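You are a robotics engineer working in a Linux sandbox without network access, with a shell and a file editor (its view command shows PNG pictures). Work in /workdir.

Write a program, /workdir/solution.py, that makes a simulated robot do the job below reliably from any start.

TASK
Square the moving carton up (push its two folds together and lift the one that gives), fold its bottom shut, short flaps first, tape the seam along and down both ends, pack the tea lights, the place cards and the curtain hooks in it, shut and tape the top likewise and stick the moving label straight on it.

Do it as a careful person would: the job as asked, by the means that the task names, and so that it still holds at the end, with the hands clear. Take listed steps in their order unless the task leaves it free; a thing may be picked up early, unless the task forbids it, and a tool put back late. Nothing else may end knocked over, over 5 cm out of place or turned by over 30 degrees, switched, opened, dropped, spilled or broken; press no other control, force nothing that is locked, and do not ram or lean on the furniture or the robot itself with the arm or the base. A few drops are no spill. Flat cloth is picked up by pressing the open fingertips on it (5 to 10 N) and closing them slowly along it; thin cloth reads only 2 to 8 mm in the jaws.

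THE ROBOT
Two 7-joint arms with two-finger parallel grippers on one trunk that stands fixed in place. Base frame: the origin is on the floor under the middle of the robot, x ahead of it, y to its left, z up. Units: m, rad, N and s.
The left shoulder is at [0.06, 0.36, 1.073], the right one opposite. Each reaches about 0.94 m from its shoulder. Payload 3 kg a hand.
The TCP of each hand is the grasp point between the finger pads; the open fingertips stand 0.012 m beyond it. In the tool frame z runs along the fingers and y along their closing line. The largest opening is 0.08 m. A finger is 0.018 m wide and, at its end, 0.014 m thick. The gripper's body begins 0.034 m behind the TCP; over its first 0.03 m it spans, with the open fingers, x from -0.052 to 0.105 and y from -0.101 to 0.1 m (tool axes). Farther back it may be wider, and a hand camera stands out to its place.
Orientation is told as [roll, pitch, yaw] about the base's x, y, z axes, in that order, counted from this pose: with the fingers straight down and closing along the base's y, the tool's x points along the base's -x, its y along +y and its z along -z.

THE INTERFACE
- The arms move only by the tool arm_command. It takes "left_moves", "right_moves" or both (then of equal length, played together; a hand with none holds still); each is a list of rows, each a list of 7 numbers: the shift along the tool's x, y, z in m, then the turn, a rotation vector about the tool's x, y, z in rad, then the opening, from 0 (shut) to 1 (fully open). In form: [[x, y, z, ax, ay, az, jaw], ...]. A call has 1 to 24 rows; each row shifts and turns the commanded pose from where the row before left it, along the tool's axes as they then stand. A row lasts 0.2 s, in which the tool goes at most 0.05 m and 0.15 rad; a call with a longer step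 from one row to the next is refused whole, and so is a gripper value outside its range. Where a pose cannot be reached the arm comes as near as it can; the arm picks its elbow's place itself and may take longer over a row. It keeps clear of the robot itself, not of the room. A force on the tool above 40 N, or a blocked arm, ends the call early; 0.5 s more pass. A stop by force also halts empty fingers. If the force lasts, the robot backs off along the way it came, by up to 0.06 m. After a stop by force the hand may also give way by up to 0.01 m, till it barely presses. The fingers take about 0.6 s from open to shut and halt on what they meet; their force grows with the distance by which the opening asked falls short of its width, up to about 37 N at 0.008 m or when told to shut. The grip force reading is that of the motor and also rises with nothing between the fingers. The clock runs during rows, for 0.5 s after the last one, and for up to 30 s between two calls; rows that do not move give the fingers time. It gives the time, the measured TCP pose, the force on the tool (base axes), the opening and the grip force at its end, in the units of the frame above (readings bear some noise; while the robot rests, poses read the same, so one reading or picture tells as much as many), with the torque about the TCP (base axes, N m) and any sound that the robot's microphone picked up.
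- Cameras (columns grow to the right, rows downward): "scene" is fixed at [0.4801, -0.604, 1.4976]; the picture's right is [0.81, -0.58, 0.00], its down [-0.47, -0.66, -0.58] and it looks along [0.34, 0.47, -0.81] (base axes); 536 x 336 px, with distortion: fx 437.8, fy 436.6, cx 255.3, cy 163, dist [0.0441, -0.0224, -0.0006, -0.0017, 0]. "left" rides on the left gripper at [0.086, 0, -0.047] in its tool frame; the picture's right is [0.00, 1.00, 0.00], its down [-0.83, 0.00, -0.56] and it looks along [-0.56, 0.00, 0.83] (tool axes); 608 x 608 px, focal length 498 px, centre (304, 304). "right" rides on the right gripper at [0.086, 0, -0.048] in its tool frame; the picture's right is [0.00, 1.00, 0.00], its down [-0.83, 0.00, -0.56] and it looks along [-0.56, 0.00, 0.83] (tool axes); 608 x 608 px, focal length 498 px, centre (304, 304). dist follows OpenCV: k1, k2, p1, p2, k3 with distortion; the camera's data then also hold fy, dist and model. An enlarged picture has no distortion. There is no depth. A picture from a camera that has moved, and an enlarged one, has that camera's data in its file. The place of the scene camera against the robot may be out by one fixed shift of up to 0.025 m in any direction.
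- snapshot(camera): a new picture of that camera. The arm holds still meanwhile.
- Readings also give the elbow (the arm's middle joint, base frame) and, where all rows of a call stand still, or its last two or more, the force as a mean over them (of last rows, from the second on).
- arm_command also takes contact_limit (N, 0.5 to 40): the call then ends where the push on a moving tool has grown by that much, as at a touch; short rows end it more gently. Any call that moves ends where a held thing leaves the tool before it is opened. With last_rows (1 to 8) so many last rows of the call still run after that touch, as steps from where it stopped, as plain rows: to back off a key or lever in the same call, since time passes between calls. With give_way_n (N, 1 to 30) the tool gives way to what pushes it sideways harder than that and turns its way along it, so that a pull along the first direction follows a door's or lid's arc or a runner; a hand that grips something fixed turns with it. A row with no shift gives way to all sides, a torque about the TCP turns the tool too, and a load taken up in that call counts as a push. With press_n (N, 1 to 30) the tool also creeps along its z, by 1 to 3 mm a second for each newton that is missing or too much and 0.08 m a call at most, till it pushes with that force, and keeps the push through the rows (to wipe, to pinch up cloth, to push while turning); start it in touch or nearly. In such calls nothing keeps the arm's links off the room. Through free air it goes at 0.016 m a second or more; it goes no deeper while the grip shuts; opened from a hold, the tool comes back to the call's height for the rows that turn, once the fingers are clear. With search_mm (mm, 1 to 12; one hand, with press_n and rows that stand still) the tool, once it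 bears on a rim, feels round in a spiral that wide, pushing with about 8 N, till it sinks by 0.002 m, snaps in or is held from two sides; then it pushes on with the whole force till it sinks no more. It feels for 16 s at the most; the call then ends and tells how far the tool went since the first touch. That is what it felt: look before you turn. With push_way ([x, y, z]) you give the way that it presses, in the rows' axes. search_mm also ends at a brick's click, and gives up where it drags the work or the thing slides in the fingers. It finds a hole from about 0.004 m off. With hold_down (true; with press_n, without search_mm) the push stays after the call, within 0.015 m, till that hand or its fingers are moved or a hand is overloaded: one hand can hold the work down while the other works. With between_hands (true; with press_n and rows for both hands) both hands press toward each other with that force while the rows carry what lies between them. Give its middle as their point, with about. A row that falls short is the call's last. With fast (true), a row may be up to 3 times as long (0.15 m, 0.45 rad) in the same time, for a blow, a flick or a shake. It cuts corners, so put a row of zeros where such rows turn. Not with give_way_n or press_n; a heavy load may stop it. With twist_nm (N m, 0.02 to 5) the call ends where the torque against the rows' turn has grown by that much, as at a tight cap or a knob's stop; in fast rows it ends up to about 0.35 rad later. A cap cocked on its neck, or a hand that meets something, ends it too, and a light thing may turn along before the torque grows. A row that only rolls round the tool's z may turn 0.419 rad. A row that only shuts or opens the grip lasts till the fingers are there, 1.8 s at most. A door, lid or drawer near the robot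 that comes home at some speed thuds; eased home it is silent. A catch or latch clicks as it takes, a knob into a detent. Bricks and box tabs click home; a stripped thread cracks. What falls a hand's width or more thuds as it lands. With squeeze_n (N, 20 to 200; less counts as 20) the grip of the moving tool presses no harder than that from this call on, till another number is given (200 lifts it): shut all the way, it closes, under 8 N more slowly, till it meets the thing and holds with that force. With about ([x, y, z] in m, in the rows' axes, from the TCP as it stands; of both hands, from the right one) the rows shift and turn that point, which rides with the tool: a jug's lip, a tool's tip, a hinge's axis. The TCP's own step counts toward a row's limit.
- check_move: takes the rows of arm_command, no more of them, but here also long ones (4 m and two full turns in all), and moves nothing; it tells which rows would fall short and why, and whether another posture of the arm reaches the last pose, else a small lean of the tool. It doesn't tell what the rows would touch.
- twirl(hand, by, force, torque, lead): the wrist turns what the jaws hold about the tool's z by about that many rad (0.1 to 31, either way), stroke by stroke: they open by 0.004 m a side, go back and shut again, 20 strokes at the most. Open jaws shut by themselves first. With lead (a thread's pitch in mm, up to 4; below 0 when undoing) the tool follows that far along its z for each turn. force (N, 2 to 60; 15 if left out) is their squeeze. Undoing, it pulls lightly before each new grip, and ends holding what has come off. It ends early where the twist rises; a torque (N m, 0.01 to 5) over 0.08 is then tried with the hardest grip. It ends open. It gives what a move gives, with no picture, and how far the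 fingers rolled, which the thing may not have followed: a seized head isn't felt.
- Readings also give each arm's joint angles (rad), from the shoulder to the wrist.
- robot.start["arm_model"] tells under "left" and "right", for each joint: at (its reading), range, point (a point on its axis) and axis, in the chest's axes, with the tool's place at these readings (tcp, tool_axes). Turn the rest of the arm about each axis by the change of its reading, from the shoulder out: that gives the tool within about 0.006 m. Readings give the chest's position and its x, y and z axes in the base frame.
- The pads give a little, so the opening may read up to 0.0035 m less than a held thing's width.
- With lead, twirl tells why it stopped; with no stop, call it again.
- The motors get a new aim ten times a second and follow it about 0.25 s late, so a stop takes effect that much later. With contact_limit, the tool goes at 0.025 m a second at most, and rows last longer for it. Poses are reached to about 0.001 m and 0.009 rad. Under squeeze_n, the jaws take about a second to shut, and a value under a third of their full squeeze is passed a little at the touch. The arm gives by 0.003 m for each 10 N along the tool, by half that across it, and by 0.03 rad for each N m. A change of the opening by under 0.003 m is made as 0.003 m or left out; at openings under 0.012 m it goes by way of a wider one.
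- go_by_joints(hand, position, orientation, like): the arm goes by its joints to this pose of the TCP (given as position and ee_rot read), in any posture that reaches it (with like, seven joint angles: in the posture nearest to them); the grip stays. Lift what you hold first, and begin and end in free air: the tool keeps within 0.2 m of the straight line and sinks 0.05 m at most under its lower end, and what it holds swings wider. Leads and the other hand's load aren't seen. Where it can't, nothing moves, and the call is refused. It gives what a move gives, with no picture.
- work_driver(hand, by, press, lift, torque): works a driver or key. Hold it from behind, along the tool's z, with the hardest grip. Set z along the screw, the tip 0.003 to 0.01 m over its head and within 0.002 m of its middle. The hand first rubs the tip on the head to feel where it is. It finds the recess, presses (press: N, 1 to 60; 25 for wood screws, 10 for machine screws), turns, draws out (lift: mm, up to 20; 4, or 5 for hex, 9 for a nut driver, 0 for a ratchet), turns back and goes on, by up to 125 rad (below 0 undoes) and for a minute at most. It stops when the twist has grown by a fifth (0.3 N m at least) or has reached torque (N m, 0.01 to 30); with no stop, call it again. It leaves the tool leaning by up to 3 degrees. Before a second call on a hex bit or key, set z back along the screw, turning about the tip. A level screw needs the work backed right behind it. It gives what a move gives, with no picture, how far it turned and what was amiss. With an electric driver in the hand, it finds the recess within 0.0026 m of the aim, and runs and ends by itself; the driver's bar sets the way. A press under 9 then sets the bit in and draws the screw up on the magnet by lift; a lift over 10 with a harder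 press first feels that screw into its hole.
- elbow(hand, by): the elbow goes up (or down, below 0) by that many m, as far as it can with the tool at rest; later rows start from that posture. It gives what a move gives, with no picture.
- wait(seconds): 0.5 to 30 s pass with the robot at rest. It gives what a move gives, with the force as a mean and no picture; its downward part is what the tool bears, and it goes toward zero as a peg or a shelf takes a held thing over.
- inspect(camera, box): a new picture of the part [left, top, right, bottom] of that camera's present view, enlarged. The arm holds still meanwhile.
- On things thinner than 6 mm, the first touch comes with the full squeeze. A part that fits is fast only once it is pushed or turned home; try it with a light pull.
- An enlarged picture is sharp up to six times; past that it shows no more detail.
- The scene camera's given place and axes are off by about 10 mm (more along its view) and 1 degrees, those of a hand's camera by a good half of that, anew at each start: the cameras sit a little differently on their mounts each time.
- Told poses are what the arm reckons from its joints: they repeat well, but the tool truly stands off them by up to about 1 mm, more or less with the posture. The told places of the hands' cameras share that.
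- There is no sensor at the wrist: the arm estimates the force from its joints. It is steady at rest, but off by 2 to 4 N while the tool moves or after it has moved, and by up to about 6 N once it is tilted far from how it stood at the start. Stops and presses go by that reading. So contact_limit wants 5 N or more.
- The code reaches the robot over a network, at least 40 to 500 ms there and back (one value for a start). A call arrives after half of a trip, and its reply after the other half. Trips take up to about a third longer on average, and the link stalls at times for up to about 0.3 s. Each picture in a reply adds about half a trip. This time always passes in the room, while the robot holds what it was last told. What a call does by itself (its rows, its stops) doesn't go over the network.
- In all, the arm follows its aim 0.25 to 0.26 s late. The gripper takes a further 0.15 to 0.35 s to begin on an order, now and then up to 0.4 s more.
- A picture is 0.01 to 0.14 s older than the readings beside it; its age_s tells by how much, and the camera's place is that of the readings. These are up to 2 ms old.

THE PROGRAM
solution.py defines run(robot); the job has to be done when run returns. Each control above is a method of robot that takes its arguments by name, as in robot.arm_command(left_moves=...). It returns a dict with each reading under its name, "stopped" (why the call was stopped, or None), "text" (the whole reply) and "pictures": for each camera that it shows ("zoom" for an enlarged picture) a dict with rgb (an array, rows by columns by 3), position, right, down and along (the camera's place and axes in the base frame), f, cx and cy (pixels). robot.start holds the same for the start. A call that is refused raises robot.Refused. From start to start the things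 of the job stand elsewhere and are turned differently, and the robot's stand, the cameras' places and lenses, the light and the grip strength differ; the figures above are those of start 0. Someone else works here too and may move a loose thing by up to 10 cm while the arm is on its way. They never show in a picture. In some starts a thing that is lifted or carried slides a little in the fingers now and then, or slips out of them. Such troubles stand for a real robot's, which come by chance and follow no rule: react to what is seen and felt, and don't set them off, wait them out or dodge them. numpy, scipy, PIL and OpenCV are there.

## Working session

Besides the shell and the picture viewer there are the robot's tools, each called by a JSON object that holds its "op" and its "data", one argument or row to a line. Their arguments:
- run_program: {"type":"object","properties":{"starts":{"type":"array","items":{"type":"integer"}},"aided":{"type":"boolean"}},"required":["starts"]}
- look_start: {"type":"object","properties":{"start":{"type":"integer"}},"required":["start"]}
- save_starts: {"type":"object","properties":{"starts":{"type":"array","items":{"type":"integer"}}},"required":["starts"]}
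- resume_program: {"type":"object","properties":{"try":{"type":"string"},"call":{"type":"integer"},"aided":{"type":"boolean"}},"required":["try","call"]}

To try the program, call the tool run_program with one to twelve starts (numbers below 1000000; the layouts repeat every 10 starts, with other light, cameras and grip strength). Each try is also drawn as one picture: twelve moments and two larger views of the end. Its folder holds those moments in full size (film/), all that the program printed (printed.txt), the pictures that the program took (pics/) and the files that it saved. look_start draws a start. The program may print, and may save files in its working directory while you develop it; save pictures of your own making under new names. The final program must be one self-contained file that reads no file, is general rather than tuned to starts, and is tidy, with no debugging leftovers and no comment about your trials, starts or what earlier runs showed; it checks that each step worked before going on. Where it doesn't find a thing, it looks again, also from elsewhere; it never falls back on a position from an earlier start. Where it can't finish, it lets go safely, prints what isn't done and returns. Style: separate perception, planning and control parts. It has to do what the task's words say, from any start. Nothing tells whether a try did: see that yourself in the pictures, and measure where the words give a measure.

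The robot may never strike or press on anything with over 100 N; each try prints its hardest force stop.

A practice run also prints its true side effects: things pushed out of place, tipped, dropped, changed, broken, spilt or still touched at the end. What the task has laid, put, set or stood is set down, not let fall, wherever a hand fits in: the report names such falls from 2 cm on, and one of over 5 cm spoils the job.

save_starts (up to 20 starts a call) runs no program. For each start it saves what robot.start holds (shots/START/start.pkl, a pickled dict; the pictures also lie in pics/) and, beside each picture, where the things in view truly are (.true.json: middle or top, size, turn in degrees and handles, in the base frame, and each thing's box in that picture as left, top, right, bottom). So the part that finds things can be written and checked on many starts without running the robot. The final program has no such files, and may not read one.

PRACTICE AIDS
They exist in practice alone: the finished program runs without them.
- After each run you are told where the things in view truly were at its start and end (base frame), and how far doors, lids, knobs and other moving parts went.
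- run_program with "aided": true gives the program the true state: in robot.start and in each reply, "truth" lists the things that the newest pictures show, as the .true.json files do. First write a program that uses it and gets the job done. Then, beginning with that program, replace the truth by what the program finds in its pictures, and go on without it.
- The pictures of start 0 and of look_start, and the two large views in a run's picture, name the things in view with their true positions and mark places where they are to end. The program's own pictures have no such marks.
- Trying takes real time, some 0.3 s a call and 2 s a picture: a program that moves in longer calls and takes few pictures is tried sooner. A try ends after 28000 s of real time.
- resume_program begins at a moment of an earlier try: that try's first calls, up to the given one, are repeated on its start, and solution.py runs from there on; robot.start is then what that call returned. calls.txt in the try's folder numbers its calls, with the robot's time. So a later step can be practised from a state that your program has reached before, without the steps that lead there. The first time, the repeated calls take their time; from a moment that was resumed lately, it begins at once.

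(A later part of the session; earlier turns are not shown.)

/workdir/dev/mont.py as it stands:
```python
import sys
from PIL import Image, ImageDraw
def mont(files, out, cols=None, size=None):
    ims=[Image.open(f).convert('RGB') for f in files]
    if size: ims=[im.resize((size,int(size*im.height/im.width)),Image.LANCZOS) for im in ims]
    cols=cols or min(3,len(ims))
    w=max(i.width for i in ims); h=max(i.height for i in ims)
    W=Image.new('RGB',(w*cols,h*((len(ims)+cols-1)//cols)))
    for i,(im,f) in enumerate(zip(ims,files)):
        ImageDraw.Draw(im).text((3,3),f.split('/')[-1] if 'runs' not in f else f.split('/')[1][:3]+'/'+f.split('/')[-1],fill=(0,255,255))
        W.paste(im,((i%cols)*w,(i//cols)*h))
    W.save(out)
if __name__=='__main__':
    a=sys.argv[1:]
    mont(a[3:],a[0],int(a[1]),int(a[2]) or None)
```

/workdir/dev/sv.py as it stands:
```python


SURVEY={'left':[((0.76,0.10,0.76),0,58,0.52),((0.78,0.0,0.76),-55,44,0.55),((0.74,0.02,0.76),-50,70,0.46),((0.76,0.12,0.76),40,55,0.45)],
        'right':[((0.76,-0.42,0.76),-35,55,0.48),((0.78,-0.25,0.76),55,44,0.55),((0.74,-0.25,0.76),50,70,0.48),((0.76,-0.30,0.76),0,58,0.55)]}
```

{"op": "run_program", "data": {
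  "starts": [132,133,134,135,136,137,138,139]
}}

```text
start 132: the program ran to its end; ended at 1166 s after 413 calls; force stops 0; side effects: none; picture: runs/123_start132/film.png
truly, at the start (base frame, m): moving carton middle [0.755, -0.23, 0.742], turned -90.0 degrees; tea lights middle [0.65, -0.03, 0.77], turned -8.0 degrees; moving carton inside top [0.71, -0.23, 0.823], turned -90.0 degrees; place cards middle [0.63, 0.09, 0.764], turned -94.0 degrees; curtain hooks middle [0.715, 0.085, 0.766], turned -85.0 degrees; moving label middle [0.845, 0.035, 0.824], turned -90.0 degrees; moving carton back bottom flap middle [0.664, -0.39, 0.751], turned to 0.0 degrees (shut 90.0, open 0.0); moving carton right bottom flap middle [0.668, -0.42, 0.745], turned to -0.0 degrees (shut 90.0, open 0.0); moving carton front bottom flap middle [0.664, -0.23, 0.742], turned to 0.0 degrees (shut 90.0, open 0.0); moving carton back wall middle [0.755, -0.39, 0.751], turned to 178.0 degrees (shut 90.0, open 0.0); moving carton left bottom flap middle [0.668, -0.2, 0.748], turned to 0.0 degrees (shut 90.0, open 0.0); moving carton left wall middle [0.755, -0.2, 0.748], turned to 2.0 degrees (shut 90.0, open 0.0); moving carton back top flap middle [0.846, -0.39, 0.751], turned to 0.0 degrees (shut 90.0, open 0.0); black felt board middle [0.765, 0.045, 0.744], turned -90.0 degrees
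truly, at the end (base frame, m): moving carton middle [0.66, -0.162, 0.792], turned -2.0 degrees; moving label middle [0.656, -0.204, 0.845], turned -92.0 degrees; moving carton back top flap middle [0.649, -0.284, 0.843], turned to 90.0 degrees (shut 90.0, open 0.0); moving carton left top flap middle [0.582, -0.242, 0.839], turned to 89.9 degrees (shut 90.0, open 0.0); moving carton front top flap middle [0.658, -0.202, 0.843], turned to 90.2 degrees (shut 90.0, open 0.0)
truly, parts that move: moving carton back bottom flap turns from 90 (shut) to 0 (open) degrees: 0 at the start, -4.9 to 90.3 on the way, 90 at the end; moving carton right bottom flap turns from 90 (shut) to 0 (open) degrees: -0 at the start, -0 to 97 on the way, 89.7 at the end; moving carton front bottom flap turns from 90 (shut) to 0 (open) degrees: 0 at the start, -0.2 to 90.3 on the way, 90 at the end; moving carton back wall turns from 90 (shut) to 0 (open) degrees: 178 at the start, 45 to 178 on the way, 87.9 at the end; moving carton left bottom flap turns from 90 (shut) to 0 (open) degrees: 0 at the start, 0 to 97.7 on the way, 89.7 at the end; moving carton left wall turns from 90 (shut) to 0 (open) degrees: 2 at the start, 2 to 135 on the way, 92.1 at the end; moving carton back top flap turns from 90 (shut) to 0 (open) degrees: 0 at the start, -59.5 to 90.3 on the way, 90 at the end; moving carton left top flap turns from 90 (shut) to 0 (open) degrees: 0 at the start, 0 to 97.3 on the way, 89.9 at the end
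The carton is packed, taped and labelled.

start 133: the program ran to its end; ended at 1096 s after 411 calls; force stops 0; side effects: none; picture: runs/123_start133/film.png
truly, at the start (base frame, m): moving carton middle [0.714, -0.177, 0.742], turned -83.0 degrees; tea lights middle [0.664, 0.078, 0.77], turned -12.0 degrees; moving carton inside top [0.67, -0.183, 0.823], turned -83.0 degrees; place cards middle [0.652, 0.199, 0.764], turned -98.0 degrees; curtain hooks middle [0.736, 0.189, 0.766], turned -89.0 degrees; moving label middle [0.863, 0.13, 0.824], turned -94.0 degrees; black felt board middle [0.784, 0.145, 0.744], turned -94.0 degrees; moving carton front bottom flap middle [0.624, -0.188, 0.742], turned to 0.0 degrees (shut 90.0, open 0.0); moving carton left bottom flap middle [0.624, -0.158, 0.748], turned to 0.0 degrees (shut 90.0, open 0.0); moving carton back bottom flap middle [0.642, -0.347, 0.751], turned to 0.0 degrees (shut 90.0, open 0.0); moving carton right bottom flap middle [0.65, -0.376, 0.745], turned to -0.0 degrees (shut 90.0, open 0.0); label feeder middle [0.889, 0.128, 0.786], turned -94.0 degrees; moving carton left wall middle [0.711, -0.147, 0.748], turned to 2.0 degrees (shut 90.0, open 0.0); moving carton back wall middle [0.733, -0.336, 0.751], turned to 178.0 degrees (shut 90.0, open 0.0); moving carton right wall middle [0.737, -0.366, 0.745], turned to 2.0 degrees (shut 90.0, open 0.0)
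truly, at the end (base frame, m): moving carton middle [0.662, -0.144, 0.792], turned -1.0 degrees; moving label middle [0.663, -0.187, 0.845], turned -91.0 degrees; moving carton back top flap middle [0.654, -0.267, 0.843], turned to 90.0 degrees (shut 90.0, open 0.0); moving carton left top flap middle [0.587, -0.226, 0.839], turned to 89.9 degrees (shut 90.0, open 0.0); moving carton front top flap middle [0.661, -0.185, 0.843], turned to 90.2 degrees (shut 90.0, open 0.0)
truly, parts that move: moving carton front bottom flap turns from 90 (shut) to 0 (open) degrees: 0 at the start, -1.4 to 90.3 on the way, 90 at the end; moving carton left bottom flap turns from 90 (shut) to 0 (open) degrees: 0 at the start, 0 to 96.8 on the way, 89.7 at the end; moving carton back bottom flap turns from 90 (shut) to 0 (open) degrees: 0 at the start, -6 to 90.3 on the way, 90 at the end; moving carton right bottom flap turns from 90 (shut) to 0 (open) degrees: -0 at the start, -0 to 97.5 on the way, 89.7 at the end; moving carton left wall turns from 90 (shut) to 0 (open) degrees: 2 at the start, 2 to 135 on the way, 91.9 at the end; moving carton back wall turns from 90 (shut) to 0 (open) degrees: 178 at the start, 45 to 178 on the way, 88.1 at the end; moving carton right wall turns from 90 (shut) to 0 (open) degrees: 2 at the start, 2 to 135 on the way, 91.9 at the end; moving carton back top flap turns from 90 (shut) to 0 (open) degrees: 0 at the start, -60.5 to 90.3 on the way, 90 at the end
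The carton is packed, taped and labelled.

start 134: the program ran to its end; ended at 1247 s after 427 calls; force stops 0; side effects: none; picture: runs/123_start134/film.png
truly, at the start (base frame, m): moving carton middle [0.797, -0.275, 0.742], turned -94.0 degrees; tea lights middle [0.705, -0.086, 0.77], turned -3.0 degrees; moving carton inside top [0.752, -0.272, 0.823], turned -94.0 degrees; place cards middle [0.674, 0.031, 0.764], turned -89.0 degrees; curtain hooks middle [0.759, 0.034, 0.766], turned -80.0 degrees; moving label middle [0.893, -0.003, 0.824], turned -85.0 degrees; moving carton front bottom flap middle [0.705, -0.269, 0.742], turned to 0.0 degrees (shut 90.0, open 0.0); moving carton back bottom flap middle [0.695, -0.428, 0.751], turned to 0.0 degrees (shut 90.0, open 0.0); moving carton left bottom flap middle [0.711, -0.239, 0.748], turned to 0.0 degrees (shut 90.0, open 0.0); moving carton right bottom flap middle [0.697, -0.459, 0.745], turned to -0.0 degrees (shut 90.0, open 0.0); moving carton left wall middle [0.799, -0.245, 0.748], turned to 2.0 degrees (shut 90.0, open 0.0); moving carton back wall middle [0.786, -0.435, 0.751], turned to 178.0 degrees (shut 90.0, open 0.0)
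truly, at the end (base frame, m): moving carton middle [0.676, -0.204, 0.792], turned -1.0 degrees; moving label middle [0.678, -0.246, 0.845], turned -91.0 degrees; moving carton back top flap middle [0.669, -0.327, 0.843], turned to 90.0 degrees (shut 90.0, open 0.0); moving carton left top flap middle [0.601, -0.287, 0.839], turned to 89.9 degrees (shut 90.0, open 0.0); moving carton front top flap middle [0.676, -0.245, 0.843], turned to 90.2 degrees (shut 90.0, open 0.0)
truly, parts that move: moving carton front bottom flap turns from 90 (shut) to 0 (open) degrees: 0 at the start, -0.5 to 90.3 on the way, 90 at the end; moving carton back bottom flap turns from 90 (shut) to 0 (open) degrees: 0 at the start, -4.8 to 90.3 on the way, 90 at the end; moving carton left bottom flap turns from 90 (shut) to 0 (open) degrees: 0 at the start, 0 to 98.2 on the way, 89.7 at the end; moving carton right bottom flap turns from 90 (shut) to 0 (open) degrees: -0 at the start, -0 to 97.3 on the way, 89.7 at the end; moving carton left wall turns from 90 (shut) to 0 (open) degrees: 2 at the start, 2 to 135 on the way, 91.9 at the end; moving carton back wall turns from 90 (shut) to 0 (open) degrees: 178 at the start, 45 to 178 on the way, 88.1 at the end; moving carton back top flap turns from 90 (shut) to 0 (open) degrees: 0 at the start, -59.6 to 90.3 on the way, 90 at the end; moving carton front top flap turns from 90 (shut) to 0 (open) degrees: 0 at the start, -58 to 90.3 on the way, 90.2 at the end
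Could not pack the curtain hooks: something is in the way of the hand
The carton is packed, taped and labelled.

start 135: the program ran to its end; ended at 1067 s after 415 calls; force stops 0; side effects: none; picture: runs/123_start135/film.png
truly, at the start (base frame, m): moving carton middle [0.721, -0.081, 0.742], turned -79.0 degrees; tea lights middle [0.681, 0.113, 0.77], turned -5.0 degrees; moving carton inside top [0.677, -0.089, 0.823], turned -79.0 degrees; place cards middle [0.655, 0.232, 0.764], turned -91.0 degrees; curtain hooks middle [0.74, 0.231, 0.766], turned -82.0 degrees; moving label middle [0.872, 0.188, 0.824], turned -87.0 degrees; moving carton front bottom flap middle [0.632, -0.098, 0.742], turned to 0.0 degrees (shut 90.0, open 0.0); moving carton left bottom flap middle [0.63, -0.067, 0.748], turned to 0.0 degrees (shut 90.0, open 0.0); moving carton back bottom flap middle [0.662, -0.255, 0.751], turned to 0.0 degrees (shut 90.0, open 0.0); moving carton right bottom flap middle [0.671, -0.284, 0.745], turned to -0.0 degrees (shut 90.0, open 0.0); moving carton left wall middle [0.716, -0.051, 0.748], turned to 2.0 degrees (shut 90.0, open 0.0); moving carton back wall middle [0.752, -0.238, 0.751], turned to 178.0 degrees (shut 90.0, open 0.0); moving carton right wall middle [0.757, -0.267, 0.745], turned to 2.0 degrees (shut 90.0, open 0.0); black felt board middle [0.792, 0.194, 0.744], turned -87.0 degrees; moving carton left top flap middle [0.801, -0.034, 0.748], turned to 0.0 degrees (shut 90.0, open 0.0); moving carton front top flap middle [0.811, -0.063, 0.742], turned to 0.0 degrees (shut 90.0, open 0.0)
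truly, at the end (base frame, m): moving carton middle [0.658, -0.143, 0.792], turned 0.0 degrees; moving label middle [0.66, -0.185, 0.845], turned -90.0 degrees; moving carton back top flap middle [0.653, -0.266, 0.843], turned to 90.0 degrees (shut 90.0, open 0.0); moving carton left top flap middle [0.584, -0.226, 0.839], turned to 89.9 degrees (shut 90.0, open 0.0); moving carton front top flap middle [0.658, -0.184, 0.843], turned to 90.2 degrees (shut 90.0, open 0.0)
truly, parts that move: moving carton front bottom flap turns from 90 (shut) to 0 (open) degrees: 0 at the start, -0.2 to 90.3 on the way, 90 at the end; moving carton left bottom flap turns from 90 (shut) to 0 (open) degrees: 0 at the start, 0 to 98.7 on the way, 89.7 at the end; moving carton back bottom flap turns from 90 (shut) to 0 (open) degrees: 0 at the start, -4.8 to 90.3 on the way, 90 at the end; moving carton right bottom flap turns from 90 (shut) to 0 (open) degrees: -0 at the start, -0 to 97.2 on the way, 89.7 at the end; moving carton left wall turns from 90 (shut) to 0 (open) degrees: 2 at the start, 2 to 135 on the way, 92 at the end; moving carton back wall turns from 90 (shut) to 0 (open) degrees: 178 at the start, 45 to 178 on the way, 88 at the end; moving carton right wall turns from 90 (shut) to 0 (open) degrees: 2 at the start, 2 to 135 on the way, 92 at the end; moving carton left top flap turns from 90 (shut) to 0 (open) degrees: 0 at the start, 0 to 96.1 on the way, 89.9 at the end
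The carton is packed, taped and labelled.

start 136: the program ran to its end; ended at 1069 s after 413 calls; force stops 0; side effects: none; picture: runs/123_start136/film.png
truly, at the start (base frame, m): moving carton middle [0.717, -0.151, 0.742], turned -67.0 degrees; tea lights middle [0.668, 0.057, 0.77], turned -5.0 degrees; moving carton inside top [0.676, -0.168, 0.823], turned -67.0 degrees; place cards middle [0.642, 0.176, 0.764], turned -91.0 degrees; curtain hooks middle [0.727, 0.175, 0.766], turned -82.0 degrees; moving label middle [0.859, 0.132, 0.824], turned -87.0 degrees; moving carton left bottom flap middle [0.625, -0.157, 0.748], turned to 0.0 degrees (shut 90.0, open 0.0); moving carton front bottom flap middle [0.633, -0.186, 0.742], turned to 0.0 degrees (shut 90.0, open 0.0); moving carton back bottom flap middle [0.694, -0.334, 0.751], turned to 0.0 degrees (shut 90.0, open 0.0); moving carton left wall middle [0.706, -0.123, 0.748], turned to 2.0 degrees (shut 90.0, open 0.0); moving carton back wall middle [0.779, -0.299, 0.751], turned to 178.0 degrees (shut 90.0, open 0.0); moving carton left top flap middle [0.787, -0.09, 0.748], turned to 0.0 degrees (shut 90.0, open 0.0); moving carton front top flap middle [0.802, -0.116, 0.742], turned to 0.0 degrees (shut 90.0, open 0.0); moving carton back top flap middle [0.863, -0.264, 0.751], turned to 0.0 degrees (shut 90.0, open 0.0); red tape gun middle [0.771, -0.497, 0.769], turned 10.0 degrees
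truly, at the end (base frame, m): moving carton middle [0.666, -0.144, 0.792], turned -2.0 degrees; moving label middle [0.664, -0.187, 0.845], turned -91.0 degrees; moving carton back top flap middle [0.656, -0.266, 0.843], turned to 90.0 degrees (shut 90.0, open 0.0); moving carton left top flap middle [0.589, -0.224, 0.839], turned to 89.9 degrees (shut 90.0, open 0.0); moving carton front top flap middle [0.665, -0.184, 0.843], turned to 90.2 degrees (shut 90.0, open 0.0)
truly, parts that move: moving carton left bottom flap turns from 90 (shut) to 0 (open) degrees: 0 at the start, 0 to 99.1 on the way, 89.7 at the end; moving carton front bottom flap turns from 90 (shut) to 0 (open) degrees: 0 at the start, -0.3 to 90.3 on the way, 90 at the end; moving carton back bottom flap turns from 90 (shut) to 0 (open) degrees: 0 at the start, -5.1 to 90.3 on the way, 90 at the end; moving carton left wall turns from 90 (shut) to 0 (open) degrees: 2 at the start, 2 to 135 on the way, 91.9 at the end; moving carton back wall turns from 90 (shut) to 0 (open) degrees: 178 at the start, 45 to 178 on the way, 88.1 at the end; moving carton left top flap turns from 90 (shut) to 0 (open) degrees: 0 at the start, 0 to 97.7 on the way, 89.9 at the end; moving carton front top flap turns from 90 (shut) to 0 (open) degrees: 0 at the start, -58.7 to 90.3 on the way, 90.2 at the end; moving carton back top flap turns from 90 (shut) to 0 (open) degrees: 0 at the start, -59.2 to 90.3 on the way, 90 at the end
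The carton is packed, taped and labelled.

start 137: the program ran to its end; ended at 976 s after 449 calls; force stops 0; side effects: none; picture: runs/123_start137/film.png
truly, at the start (base frame, m): moving carton middle [0.733, -0.238, 0.742], turned -98.0 degrees; tea lights middle [0.66, -0.034, 0.77], turned -4.0 degrees; moving carton inside top [0.689, -0.232, 0.823], turned -98.0 degrees; place cards middle [0.632, 0.084, 0.764], turned -90.0 degrees; curtain hooks middle [0.718, 0.085, 0.766], turned -81.0 degrees; moving label middle [0.851, 0.044, 0.824], turned -86.0 degrees; moving carton back bottom flap middle [0.621, -0.383, 0.751], turned to 0.0 degrees (shut 90.0, open 0.0); moving carton front bottom flap middle [0.643, -0.225, 0.742], turned to 0.0 degrees (shut 90.0, open 0.0); moving carton left bottom flap middle [0.651, -0.196, 0.748], turned to 0.0 degrees (shut 90.0, open 0.0); moving carton back wall middle [0.711, -0.396, 0.751], turned to 178.0 degrees (shut 90.0, open 0.0); moving carton left wall middle [0.737, -0.208, 0.748], turned to 2.0 degrees (shut 90.0, open 0.0); moving carton back top flap middle [0.802, -0.409, 0.751], turned to 0.0 degrees (shut 90.0, open 0.0); moving carton left top flap middle [0.824, -0.22, 0.748], turned to 0.0 degrees (shut 90.0, open 0.0); moving carton front top flap middle [0.824, -0.25, 0.742], turned to 0.0 degrees (shut 90.0, open 0.0); black felt board middle [0.77, 0.049, 0.744], turned -86.0 degrees
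truly, at the end (base frame, m): moving carton middle [0.653, -0.182, 0.792], turned -4.0 degrees; tea lights middle [0.575, -0.264, 0.768], turned -96.0 degrees; moving carton inside top [0.647, -0.263, 0.748], turned -4.0 degrees; place cards middle [0.648, -0.256, 0.759], turned -95.0 degrees; curtain hooks middle [0.718, 0.085, 0.766], turned -81.0 degrees; moving label middle [0.851, 0.044, 0.824], turned -86.0 degrees; moving carton left top flap middle [0.533, -0.255, 0.88], turned to 0.0 degrees (shut 90.0, open 0.0); moving carton back top flap middle [0.634, -0.364, 0.879], turned to -28.4 degrees (shut 90.0, open 0.0); moving carton front top flap middle [0.655, -0.163, 0.879], turned to -28.1 degrees (shut 90.0, open 0.0); moving carton right top flap middle [0.756, -0.271, 0.88], turned to -0.8 degrees (shut 90.0, open 0.0); moving carton back wall middle [0.635, -0.344, 0.792], turned to 88.0 degrees (shut 90.0, open 0.0); moving carton left wall middle [0.533, -0.255, 0.792], turned to 92.0 degrees (shut 90.0, open 0.0); moving carton right wall middle [0.756, -0.271, 0.792], turned to 92.0 degrees (shut 90.0, open 0.0); moving carton left bottom flap middle [0.573, -0.259, 0.745], turned to 89.8 degrees (shut 90.0, open 0.0); moving carton back bottom flap middle [0.638, -0.304, 0.742], turned to 90.0 degrees (shut 90.0, open 0.0); moving carton front bottom flap middle [0.65, -0.222, 0.742], turned to 90.1 degrees (shut 90.0, open 0.0)
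truly, parts that move: moving carton back bottom flap turns from 90 (shut) to 0 (open) degrees: 0 at the start, -5.6 to 90.3 on the way, 90 at the end; moving carton front bottom flap turns from 90 (shut) to 0 (open) degrees: 0 at the start, -0.4 to 90.3 on the way, 90.1 at the end; moving carton left bottom flap turns from 90 (shut) to 0 (open) degrees: 0 at the start, 0 to 98.2 on the way, 89.8 at the end; moving carton back wall turns from 90 (shut) to 0 (open) degrees: 178 at the start, 45 to 178 on the way, 88 at the end; moving carton left wall turns from 90 (shut) to 0 (open) degrees: 2 at the start, 2 to 135 on the way, 92 at the end; moving carton back top flap turns from 90 (shut) to 0 (open) degrees: 0 at the start, -60 to 4 on the way, -28.4 at the end; moving carton left top flap turns from 90 (shut) to 0 (open) degrees: 0 at the start, 0 to 0 on the way, 0 at the end; moving carton front top flap turns from 90 (shut) to 0 (open) degrees: 0 at the start, -59.4 to 2.1 on the way, -28.1 at the end
Could not pack the place cards: they do not show in the carton
Could not pack the place cards: the place cards cannot be seen
Could not pack the place cards: the place cards cannot be seen
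Could not pack the place cards: the place cards cannot be seen
Could not pack the place cards: the place cards cannot be seen
Could not pack the place cards: the place cards cannot be seen
Not done: pack the place cards; pack the curtain hooks; fold the far short top flap; fold the near short top flap; catch the short top flaps under a long one; fold the long top flaps; tape the top; put the tape gun back; stick the label on

start 138: the program ran to its end; ended at 1124 s after 400 calls; force stops 0; side effects: none; picture: runs/123_start138/film.png
truly, at the start (base frame, m): moving carton middle [0.71, -0.218, 0.742], turned -95.0 degrees; tea lights middle [0.635, 0.021, 0.77], turned -7.0 degrees; moving carton inside top [0.666, -0.214, 0.823], turned -95.0 degrees; place cards middle [0.614, 0.141, 0.764], turned -93.0 degrees; curtain hooks middle [0.699, 0.137, 0.766], turned -84.0 degrees; moving label middle [0.83, 0.088, 0.824], turned -89.0 degrees; moving carton back bottom flap middle [0.606, -0.37, 0.751], turned to 0.0 degrees (shut 90.0, open 0.0); moving carton right bottom flap middle [0.607, -0.4, 0.745], turned to -0.0 degrees (shut 90.0, open 0.0); moving carton back wall middle [0.697, -0.378, 0.751], turned to 178.0 degrees (shut 90.0, open 0.0); moving carton front bottom flap middle [0.619, -0.211, 0.742], turned to 0.0 degrees (shut 90.0, open 0.0); moving carton left bottom flap middle [0.626, -0.181, 0.748], turned to 0.0 degrees (shut 90.0, open 0.0); moving carton right wall middle [0.694, -0.408, 0.745], turned to 2.0 degrees (shut 90.0, open 0.0); moving carton left wall middle [0.713, -0.188, 0.748], turned to 2.0 degrees (shut 90.0, open 0.0); black felt board middle [0.749, 0.097, 0.744], turned -89.0 degrees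; moving carton back top flap middle [0.788, -0.385, 0.751], turned to 0.0 degrees (shut 90.0, open 0.0); label feeder middle [0.856, 0.088, 0.786], turned -89.0 degrees
truly, at the end (base frame, m): moving carton middle [0.657, -0.142, 0.792], turned 2.0 degrees; moving label middle [0.656, -0.184, 0.845], turned -88.0 degrees; moving carton back top flap middle [0.655, -0.265, 0.843], turned to 90.0 degrees (shut 90.0, open 0.0); moving carton left top flap middle [0.585, -0.228, 0.839], turned to 89.9 degrees (shut 90.0, open 0.0); moving carton front top flap middle [0.658, -0.183, 0.843], turned to 90.2 degrees (shut 90.0, open 0.0)
truly, parts that move: moving carton back bottom flap turns from 90 (shut) to 0 (open) degrees: 0 at the start, -4.3 to 90.3 on the way, 90 at the end; moving carton right bottom flap turns from 90 (shut) to 0 (open) degrees: -0 at the start, -0 to 97.4 on the way, 89.7 at the end; moving carton back wall turns from 90 (shut) to 0 (open) degrees: 178 at the start, 45 to 178 on the way, 88 at the end; moving carton front bottom flap turns from 90 (shut) to 0 (open) degrees: 0 at the start, -0.2 to 90.3 on the way, 90 at the end; moving carton left bottom flap turns from 90 (shut) to 0 (open) degrees: 0 at the start, 0 to 97.9 on the way, 89.7 at the end; moving carton right wall turns from 90 (shut) to 0 (open) degrees: 2 at the start, 2 to 135 on the way, 92 at the end; moving carton left wall turns from 90 (shut) to 0 (open) degrees: 2 at the start, 2 to 135 on the way, 92 at the end; moving carton back top flap turns from 90 (shut) to 0 (open) degrees: 0 at the start, -60.3 to 90.3 on the way, 90 at the end
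The carton is packed, taped and labelled.

start 139: the program ran to its end; ended at 1144 s after 428 calls; force stops 0; side effects: none; picture: runs/123_start139/film.png
truly, at the start (base frame, m): moving carton middle [0.725, -0.131, 0.742], turned -89.0 degrees; tea lights middle [0.657, 0.054, 0.77], turned -5.0 degrees; moving carton inside top [0.68, -0.131, 0.823], turned -89.0 degrees; place cards middle [0.631, 0.172, 0.764], turned -91.0 degrees; curtain hooks middle [0.716, 0.172, 0.766], turned -82.0 degrees; moving label middle [0.848, 0.129, 0.824], turned -87.0 degrees; black felt board middle [0.768, 0.135, 0.744], turned -87.0 degrees; moving carton back bottom flap middle [0.637, -0.292, 0.751], turned to 0.0 degrees (shut 90.0, open 0.0); moving carton front bottom flap middle [0.633, -0.132, 0.742], turned to 0.0 degrees (shut 90.0, open 0.0); moving carton left bottom flap middle [0.637, -0.102, 0.748], turned to 0.0 degrees (shut 90.0, open 0.0); moving carton right bottom flap middle [0.641, -0.322, 0.745], turned to -0.0 degrees (shut 90.0, open 0.0); label feeder middle [0.874, 0.13, 0.786], turned -87.0 degrees; moving carton back wall middle [0.728, -0.29, 0.751], turned to 178.0 degrees (shut 90.0, open 0.0); moving carton left wall middle [0.724, -0.1, 0.748], turned to 2.0 degrees (shut 90.0, open 0.0); moving carton right wall middle [0.728, -0.321, 0.745], turned to 2.0 degrees (shut 90.0, open 0.0)
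truly, at the end (base frame, m): moving carton middle [0.667, -0.142, 0.792], turned -2.0 degrees; moving label middle [0.67, -0.185, 0.845], turned -91.0 degrees; moving carton back top flap middle [0.664, -0.265, 0.843], turned to 90.0 degrees (shut 90.0, open 0.0); moving carton left top flap middle [0.594, -0.222, 0.839], turned to 89.9 degrees (shut 90.0, open 0.0); moving carton front top flap middle [0.666, -0.183, 0.843], turned to 90.2 degrees (shut 90.0, open 0.0)
truly, parts that move: moving carton back bottom flap turns from 90 (shut) to 0 (open) degrees: 0 at the start, -4.6 to 90.3 on the way, 90 at the end; moving carton front bottom flap turns from 90 (shut) to 0 (open) degrees: 0 at the start, -0.2 to 90.3 on the way, 90 at the end; moving carton left bottom flap turns from 90 (shut) to 0 (open) degrees: 0 at the start, 0 to 98.4 on the way, 89.7 at the end; moving carton right bottom flap turns from 90 (shut) to 0 (open) degrees: -0 at the start, -0 to 97.5 on the way, 89.7 at the end; moving carton back wall turns from 90 (shut) to 0 (open) degrees: 178 at the start, 45 to 178 on the way, 90.1 at the end; moving carton left wall turns from 90 (shut) to 0 (open) degrees: 2 at the start, 2 to 135 on the way, 89.9 at the end; moving carton right wall turns from 90 (shut) to 0 (open) degrees: 2 at the start, 2 to 135 on the way, 89.9 at the end; moving carton back top flap turns from 90 (shut) to 0 (open) degrees: 0 at the start, -60 to 90.3 on the way, 90 at the end
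Could not pack the tea lights: the arm stopped: stopped in row 4 (right hand): the held thing left the tool; the commanded pose is now the measured one
The carton is packed, taped and labelled.
```

```bash
cd /workdir && ls runs/123_start137/pics | grep png | tr '\n' ' ' | cut -c600-1700; echo; sed -n 225,275p runs/123_start137/calls.txt | awk '{printf "%s %s %s; ", $1,$2,$4}'; cat dev/off.py
```

```text
eft.png 198_left.png 206_right.png 209_left.png 210_right.png 226_left.png 227_right.png 229_left.png 231_left.png 232_right.png 239_left.png 240_right.png 242_left.png 246_right.png 250_right.png 259_left.png 260_right.png 261_left.png 262_right.png 264_left.png 269_right.png 273_right.png 281_left.png 282_right.png 283_left.png 284_right.png 287_left.png 288_right.png 291_left.png 292_right.png 301_left.png 302_right.png 303_left.png 304_right.png 307_left.png 308_right.png 312_left.png 313_right.png 315_left.png 317_left.png 319_left.png 322_left.png 323_right.png 326_left.png 327_right.png 331_left.png 332_right.png 341_left.png 342_right.png 343_left.png 344_right.png 347_left.png 348_right.png 351_left.png 352_right.png 354_left.png 356_left.png 359_left.png 362_left.png 363_right.png 366_left.png 367_right.png 370_left.png 371_right.png 380_left.png 381_right.png 382_left.png 384_right.png 387_left.png 388_right.png 391_left.png 392_right.png 394_left.png 396_left.png 398_left.png 401_left.png 402_right.png 405_left.png 406_right.png 410_left.png 411_right.png 420_left.png 421_

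225 604.4 snapshot; 226 608.3 go_by_joints; 227 608.4 snapshot; 228 611.5 go_by_joints; 229 615.8 go_by_joints; 230 617.2 arm_command; 231 617.4 snapshot; 232 619.8 arm_command; 233 622.0 arm_command; 234 623.8 arm_command; 235 624.0 snapshot; 236 629.2 arm_command; 237 634.4 arm_command; 238 636.3 arm_command; 239 639.9 arm_command; 240 643.5 go_by_joints; 241 646.5 go_by_joints; 242 646.7 snapshot; 243 646.9 snapshot; 244 649.3 snapshot; 245 649.5 snapshot; 246 651.6 go_by_joints; 247 653.9 go_by_joints; 248 654.0 snapshot; 249 654.3 snapshot; 250 656.9 go_by_joints; 251 658.8 go_by_joints; 252 658.9 snapshot; 253 659.2 snapshot; 254 661.5 arm_command; 255 662.8 arm_command; 256 664.4 arm_command; 257 665.6 arm_command; 258 666.5 arm_command; 259 667.3 arm_command; 260 669.0 go_by_joints; 261 671.2 go_by_joints; 262 671.4 snapshot; 263 671.6 snapshot; 264 674.0 snapshot; 265 674.2 snapshot; 266 676.4 go_by_joints; 267 678.9 go_by_joints; 268 679.1 snapshot; 269 679.3 snapshot; 270 681.9 go_by_joints; 271 683.8 go_by_joints; 272 683.9 snapshot; 273 684.2 snapshot; 274 687.6 go_by_joints; 275 687.7 snapshot; import pickle,glob,json,os,sys,time
from PIL import Image
for f in sorted(glob.glob('/workdir/dev/src/[012]*.py')): exec(open(f).read())
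if 'SURVEY' not in globals(): exec(open('/workdir/dev/sv.py').read())
np.set_printoptions(precision=3,suppress=True,linewidth=170)
def picture(path):
    d=json.load(open(path[:-4]+'.json')); d={k:(np.array(v) if isinstance(v,list) else v) for k,v in d.items()}
    d['rgb']=np.array(Image.open(path).convert('RGB')); return d
def handposes(reply):
    return {h:(frame(reply[h+'_position'],Rotation.from_euler('xyz',reply[h+'_ee_rot']).as_matrix()@np.diag([-1.,1,-1])),reply[h+'_finger_gap']) for h in HANDS}
class Run:
    def __init__(s,name):
        s.dir=sorted(glob.glob('/workdir/runs/%s*'%name))[-1]; s.rec=pickle.load(open(glob.glob(s.dir+'/**/rec.pkl',recursive=True)[0],'rb')); s.log=s.rec['log']
        s.files={}
        for f in glob.glob(s.dir+'/pics/*.png'): s.files[int(os.path.basename(f)[:3])]=f
        fs=[f for k,f in sorted(s.files.items()) if k>0]
        for e in s.log[::-1]:
            while not (e['camera'] in os.path.basename(fs[-1]) and np.allclose(json.load(open(fs[-1][:-4]+'.json'))['position'],e['position'],atol=3e-4)): fs.pop()
            e['file']=fs.pop()
        s.mount=s.rec.get('mount') or {h:np.eye(4) for h in HANDS}
    def view(s,i,scale=1.0):
        e=s.log[i]; p=picture(e['file']); assert np.allclose(p['position'],e['position'],atol=1e-3)
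        v=View(p,e['camera'],handposes(e['reply']) if 'left_position' in e['reply'] else {h:(viewpoint(*SURVEY[h][i//2]),0.08) for h in HANDS},s.mount[e['camera']],scale); v.truth={t['name'].replace('moving carton ',''):t for t in e['truth'] or []}; return v
def sheet(ims,cols,size=None,path='/workdir/v/a.png'):
    if size: ims=[cv2.resize(i,(size,int(size*i.shape[0]/i.shape[1])),interpolation=cv2.INTER_AREA) for i in ims]
    ims=ims+[ims[0]*0]*(-len(ims)%cols)
    Image.fromarray(np.vstack([np.hstack(ims[i:i+cols]) for i in range(0,len(ims),cols)])).save(path)
def dots(v,pts,col=(0,255,0),im=None,r=0):
    im=v.rgb.copy() if im is None else im
    for u in v.pixels(np.array(pts)):
        if 0<=u[0]<607 and 0<=u[1]<607: cv2.circle(im,(int(round(u[0])),int(round(u[1]))),r,col,-1)
    return im
def up(im): return np.ascontiguousarray(im[::-1,::-1])
def boxline(b,n=30):
    c=b.corners(); return np.vstack([np.linspace(c[i],c[j],n) for i in range(8) for j in range(i) if bin(i^j).count('1')==1])
def tbox(t): return Box(frame(t['centre'])@rz(t['yaw']),t['size'])
```

```bash
cd /workdir && P=runs/123_start137/pics; python3 dev/mont.py v/a.png 3 500 $P/283_left.png $P/287_left.png $P/291_left.png $P/284_right.png $P/288_right.png $P/292_right.png
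```

```text
(no output)
```

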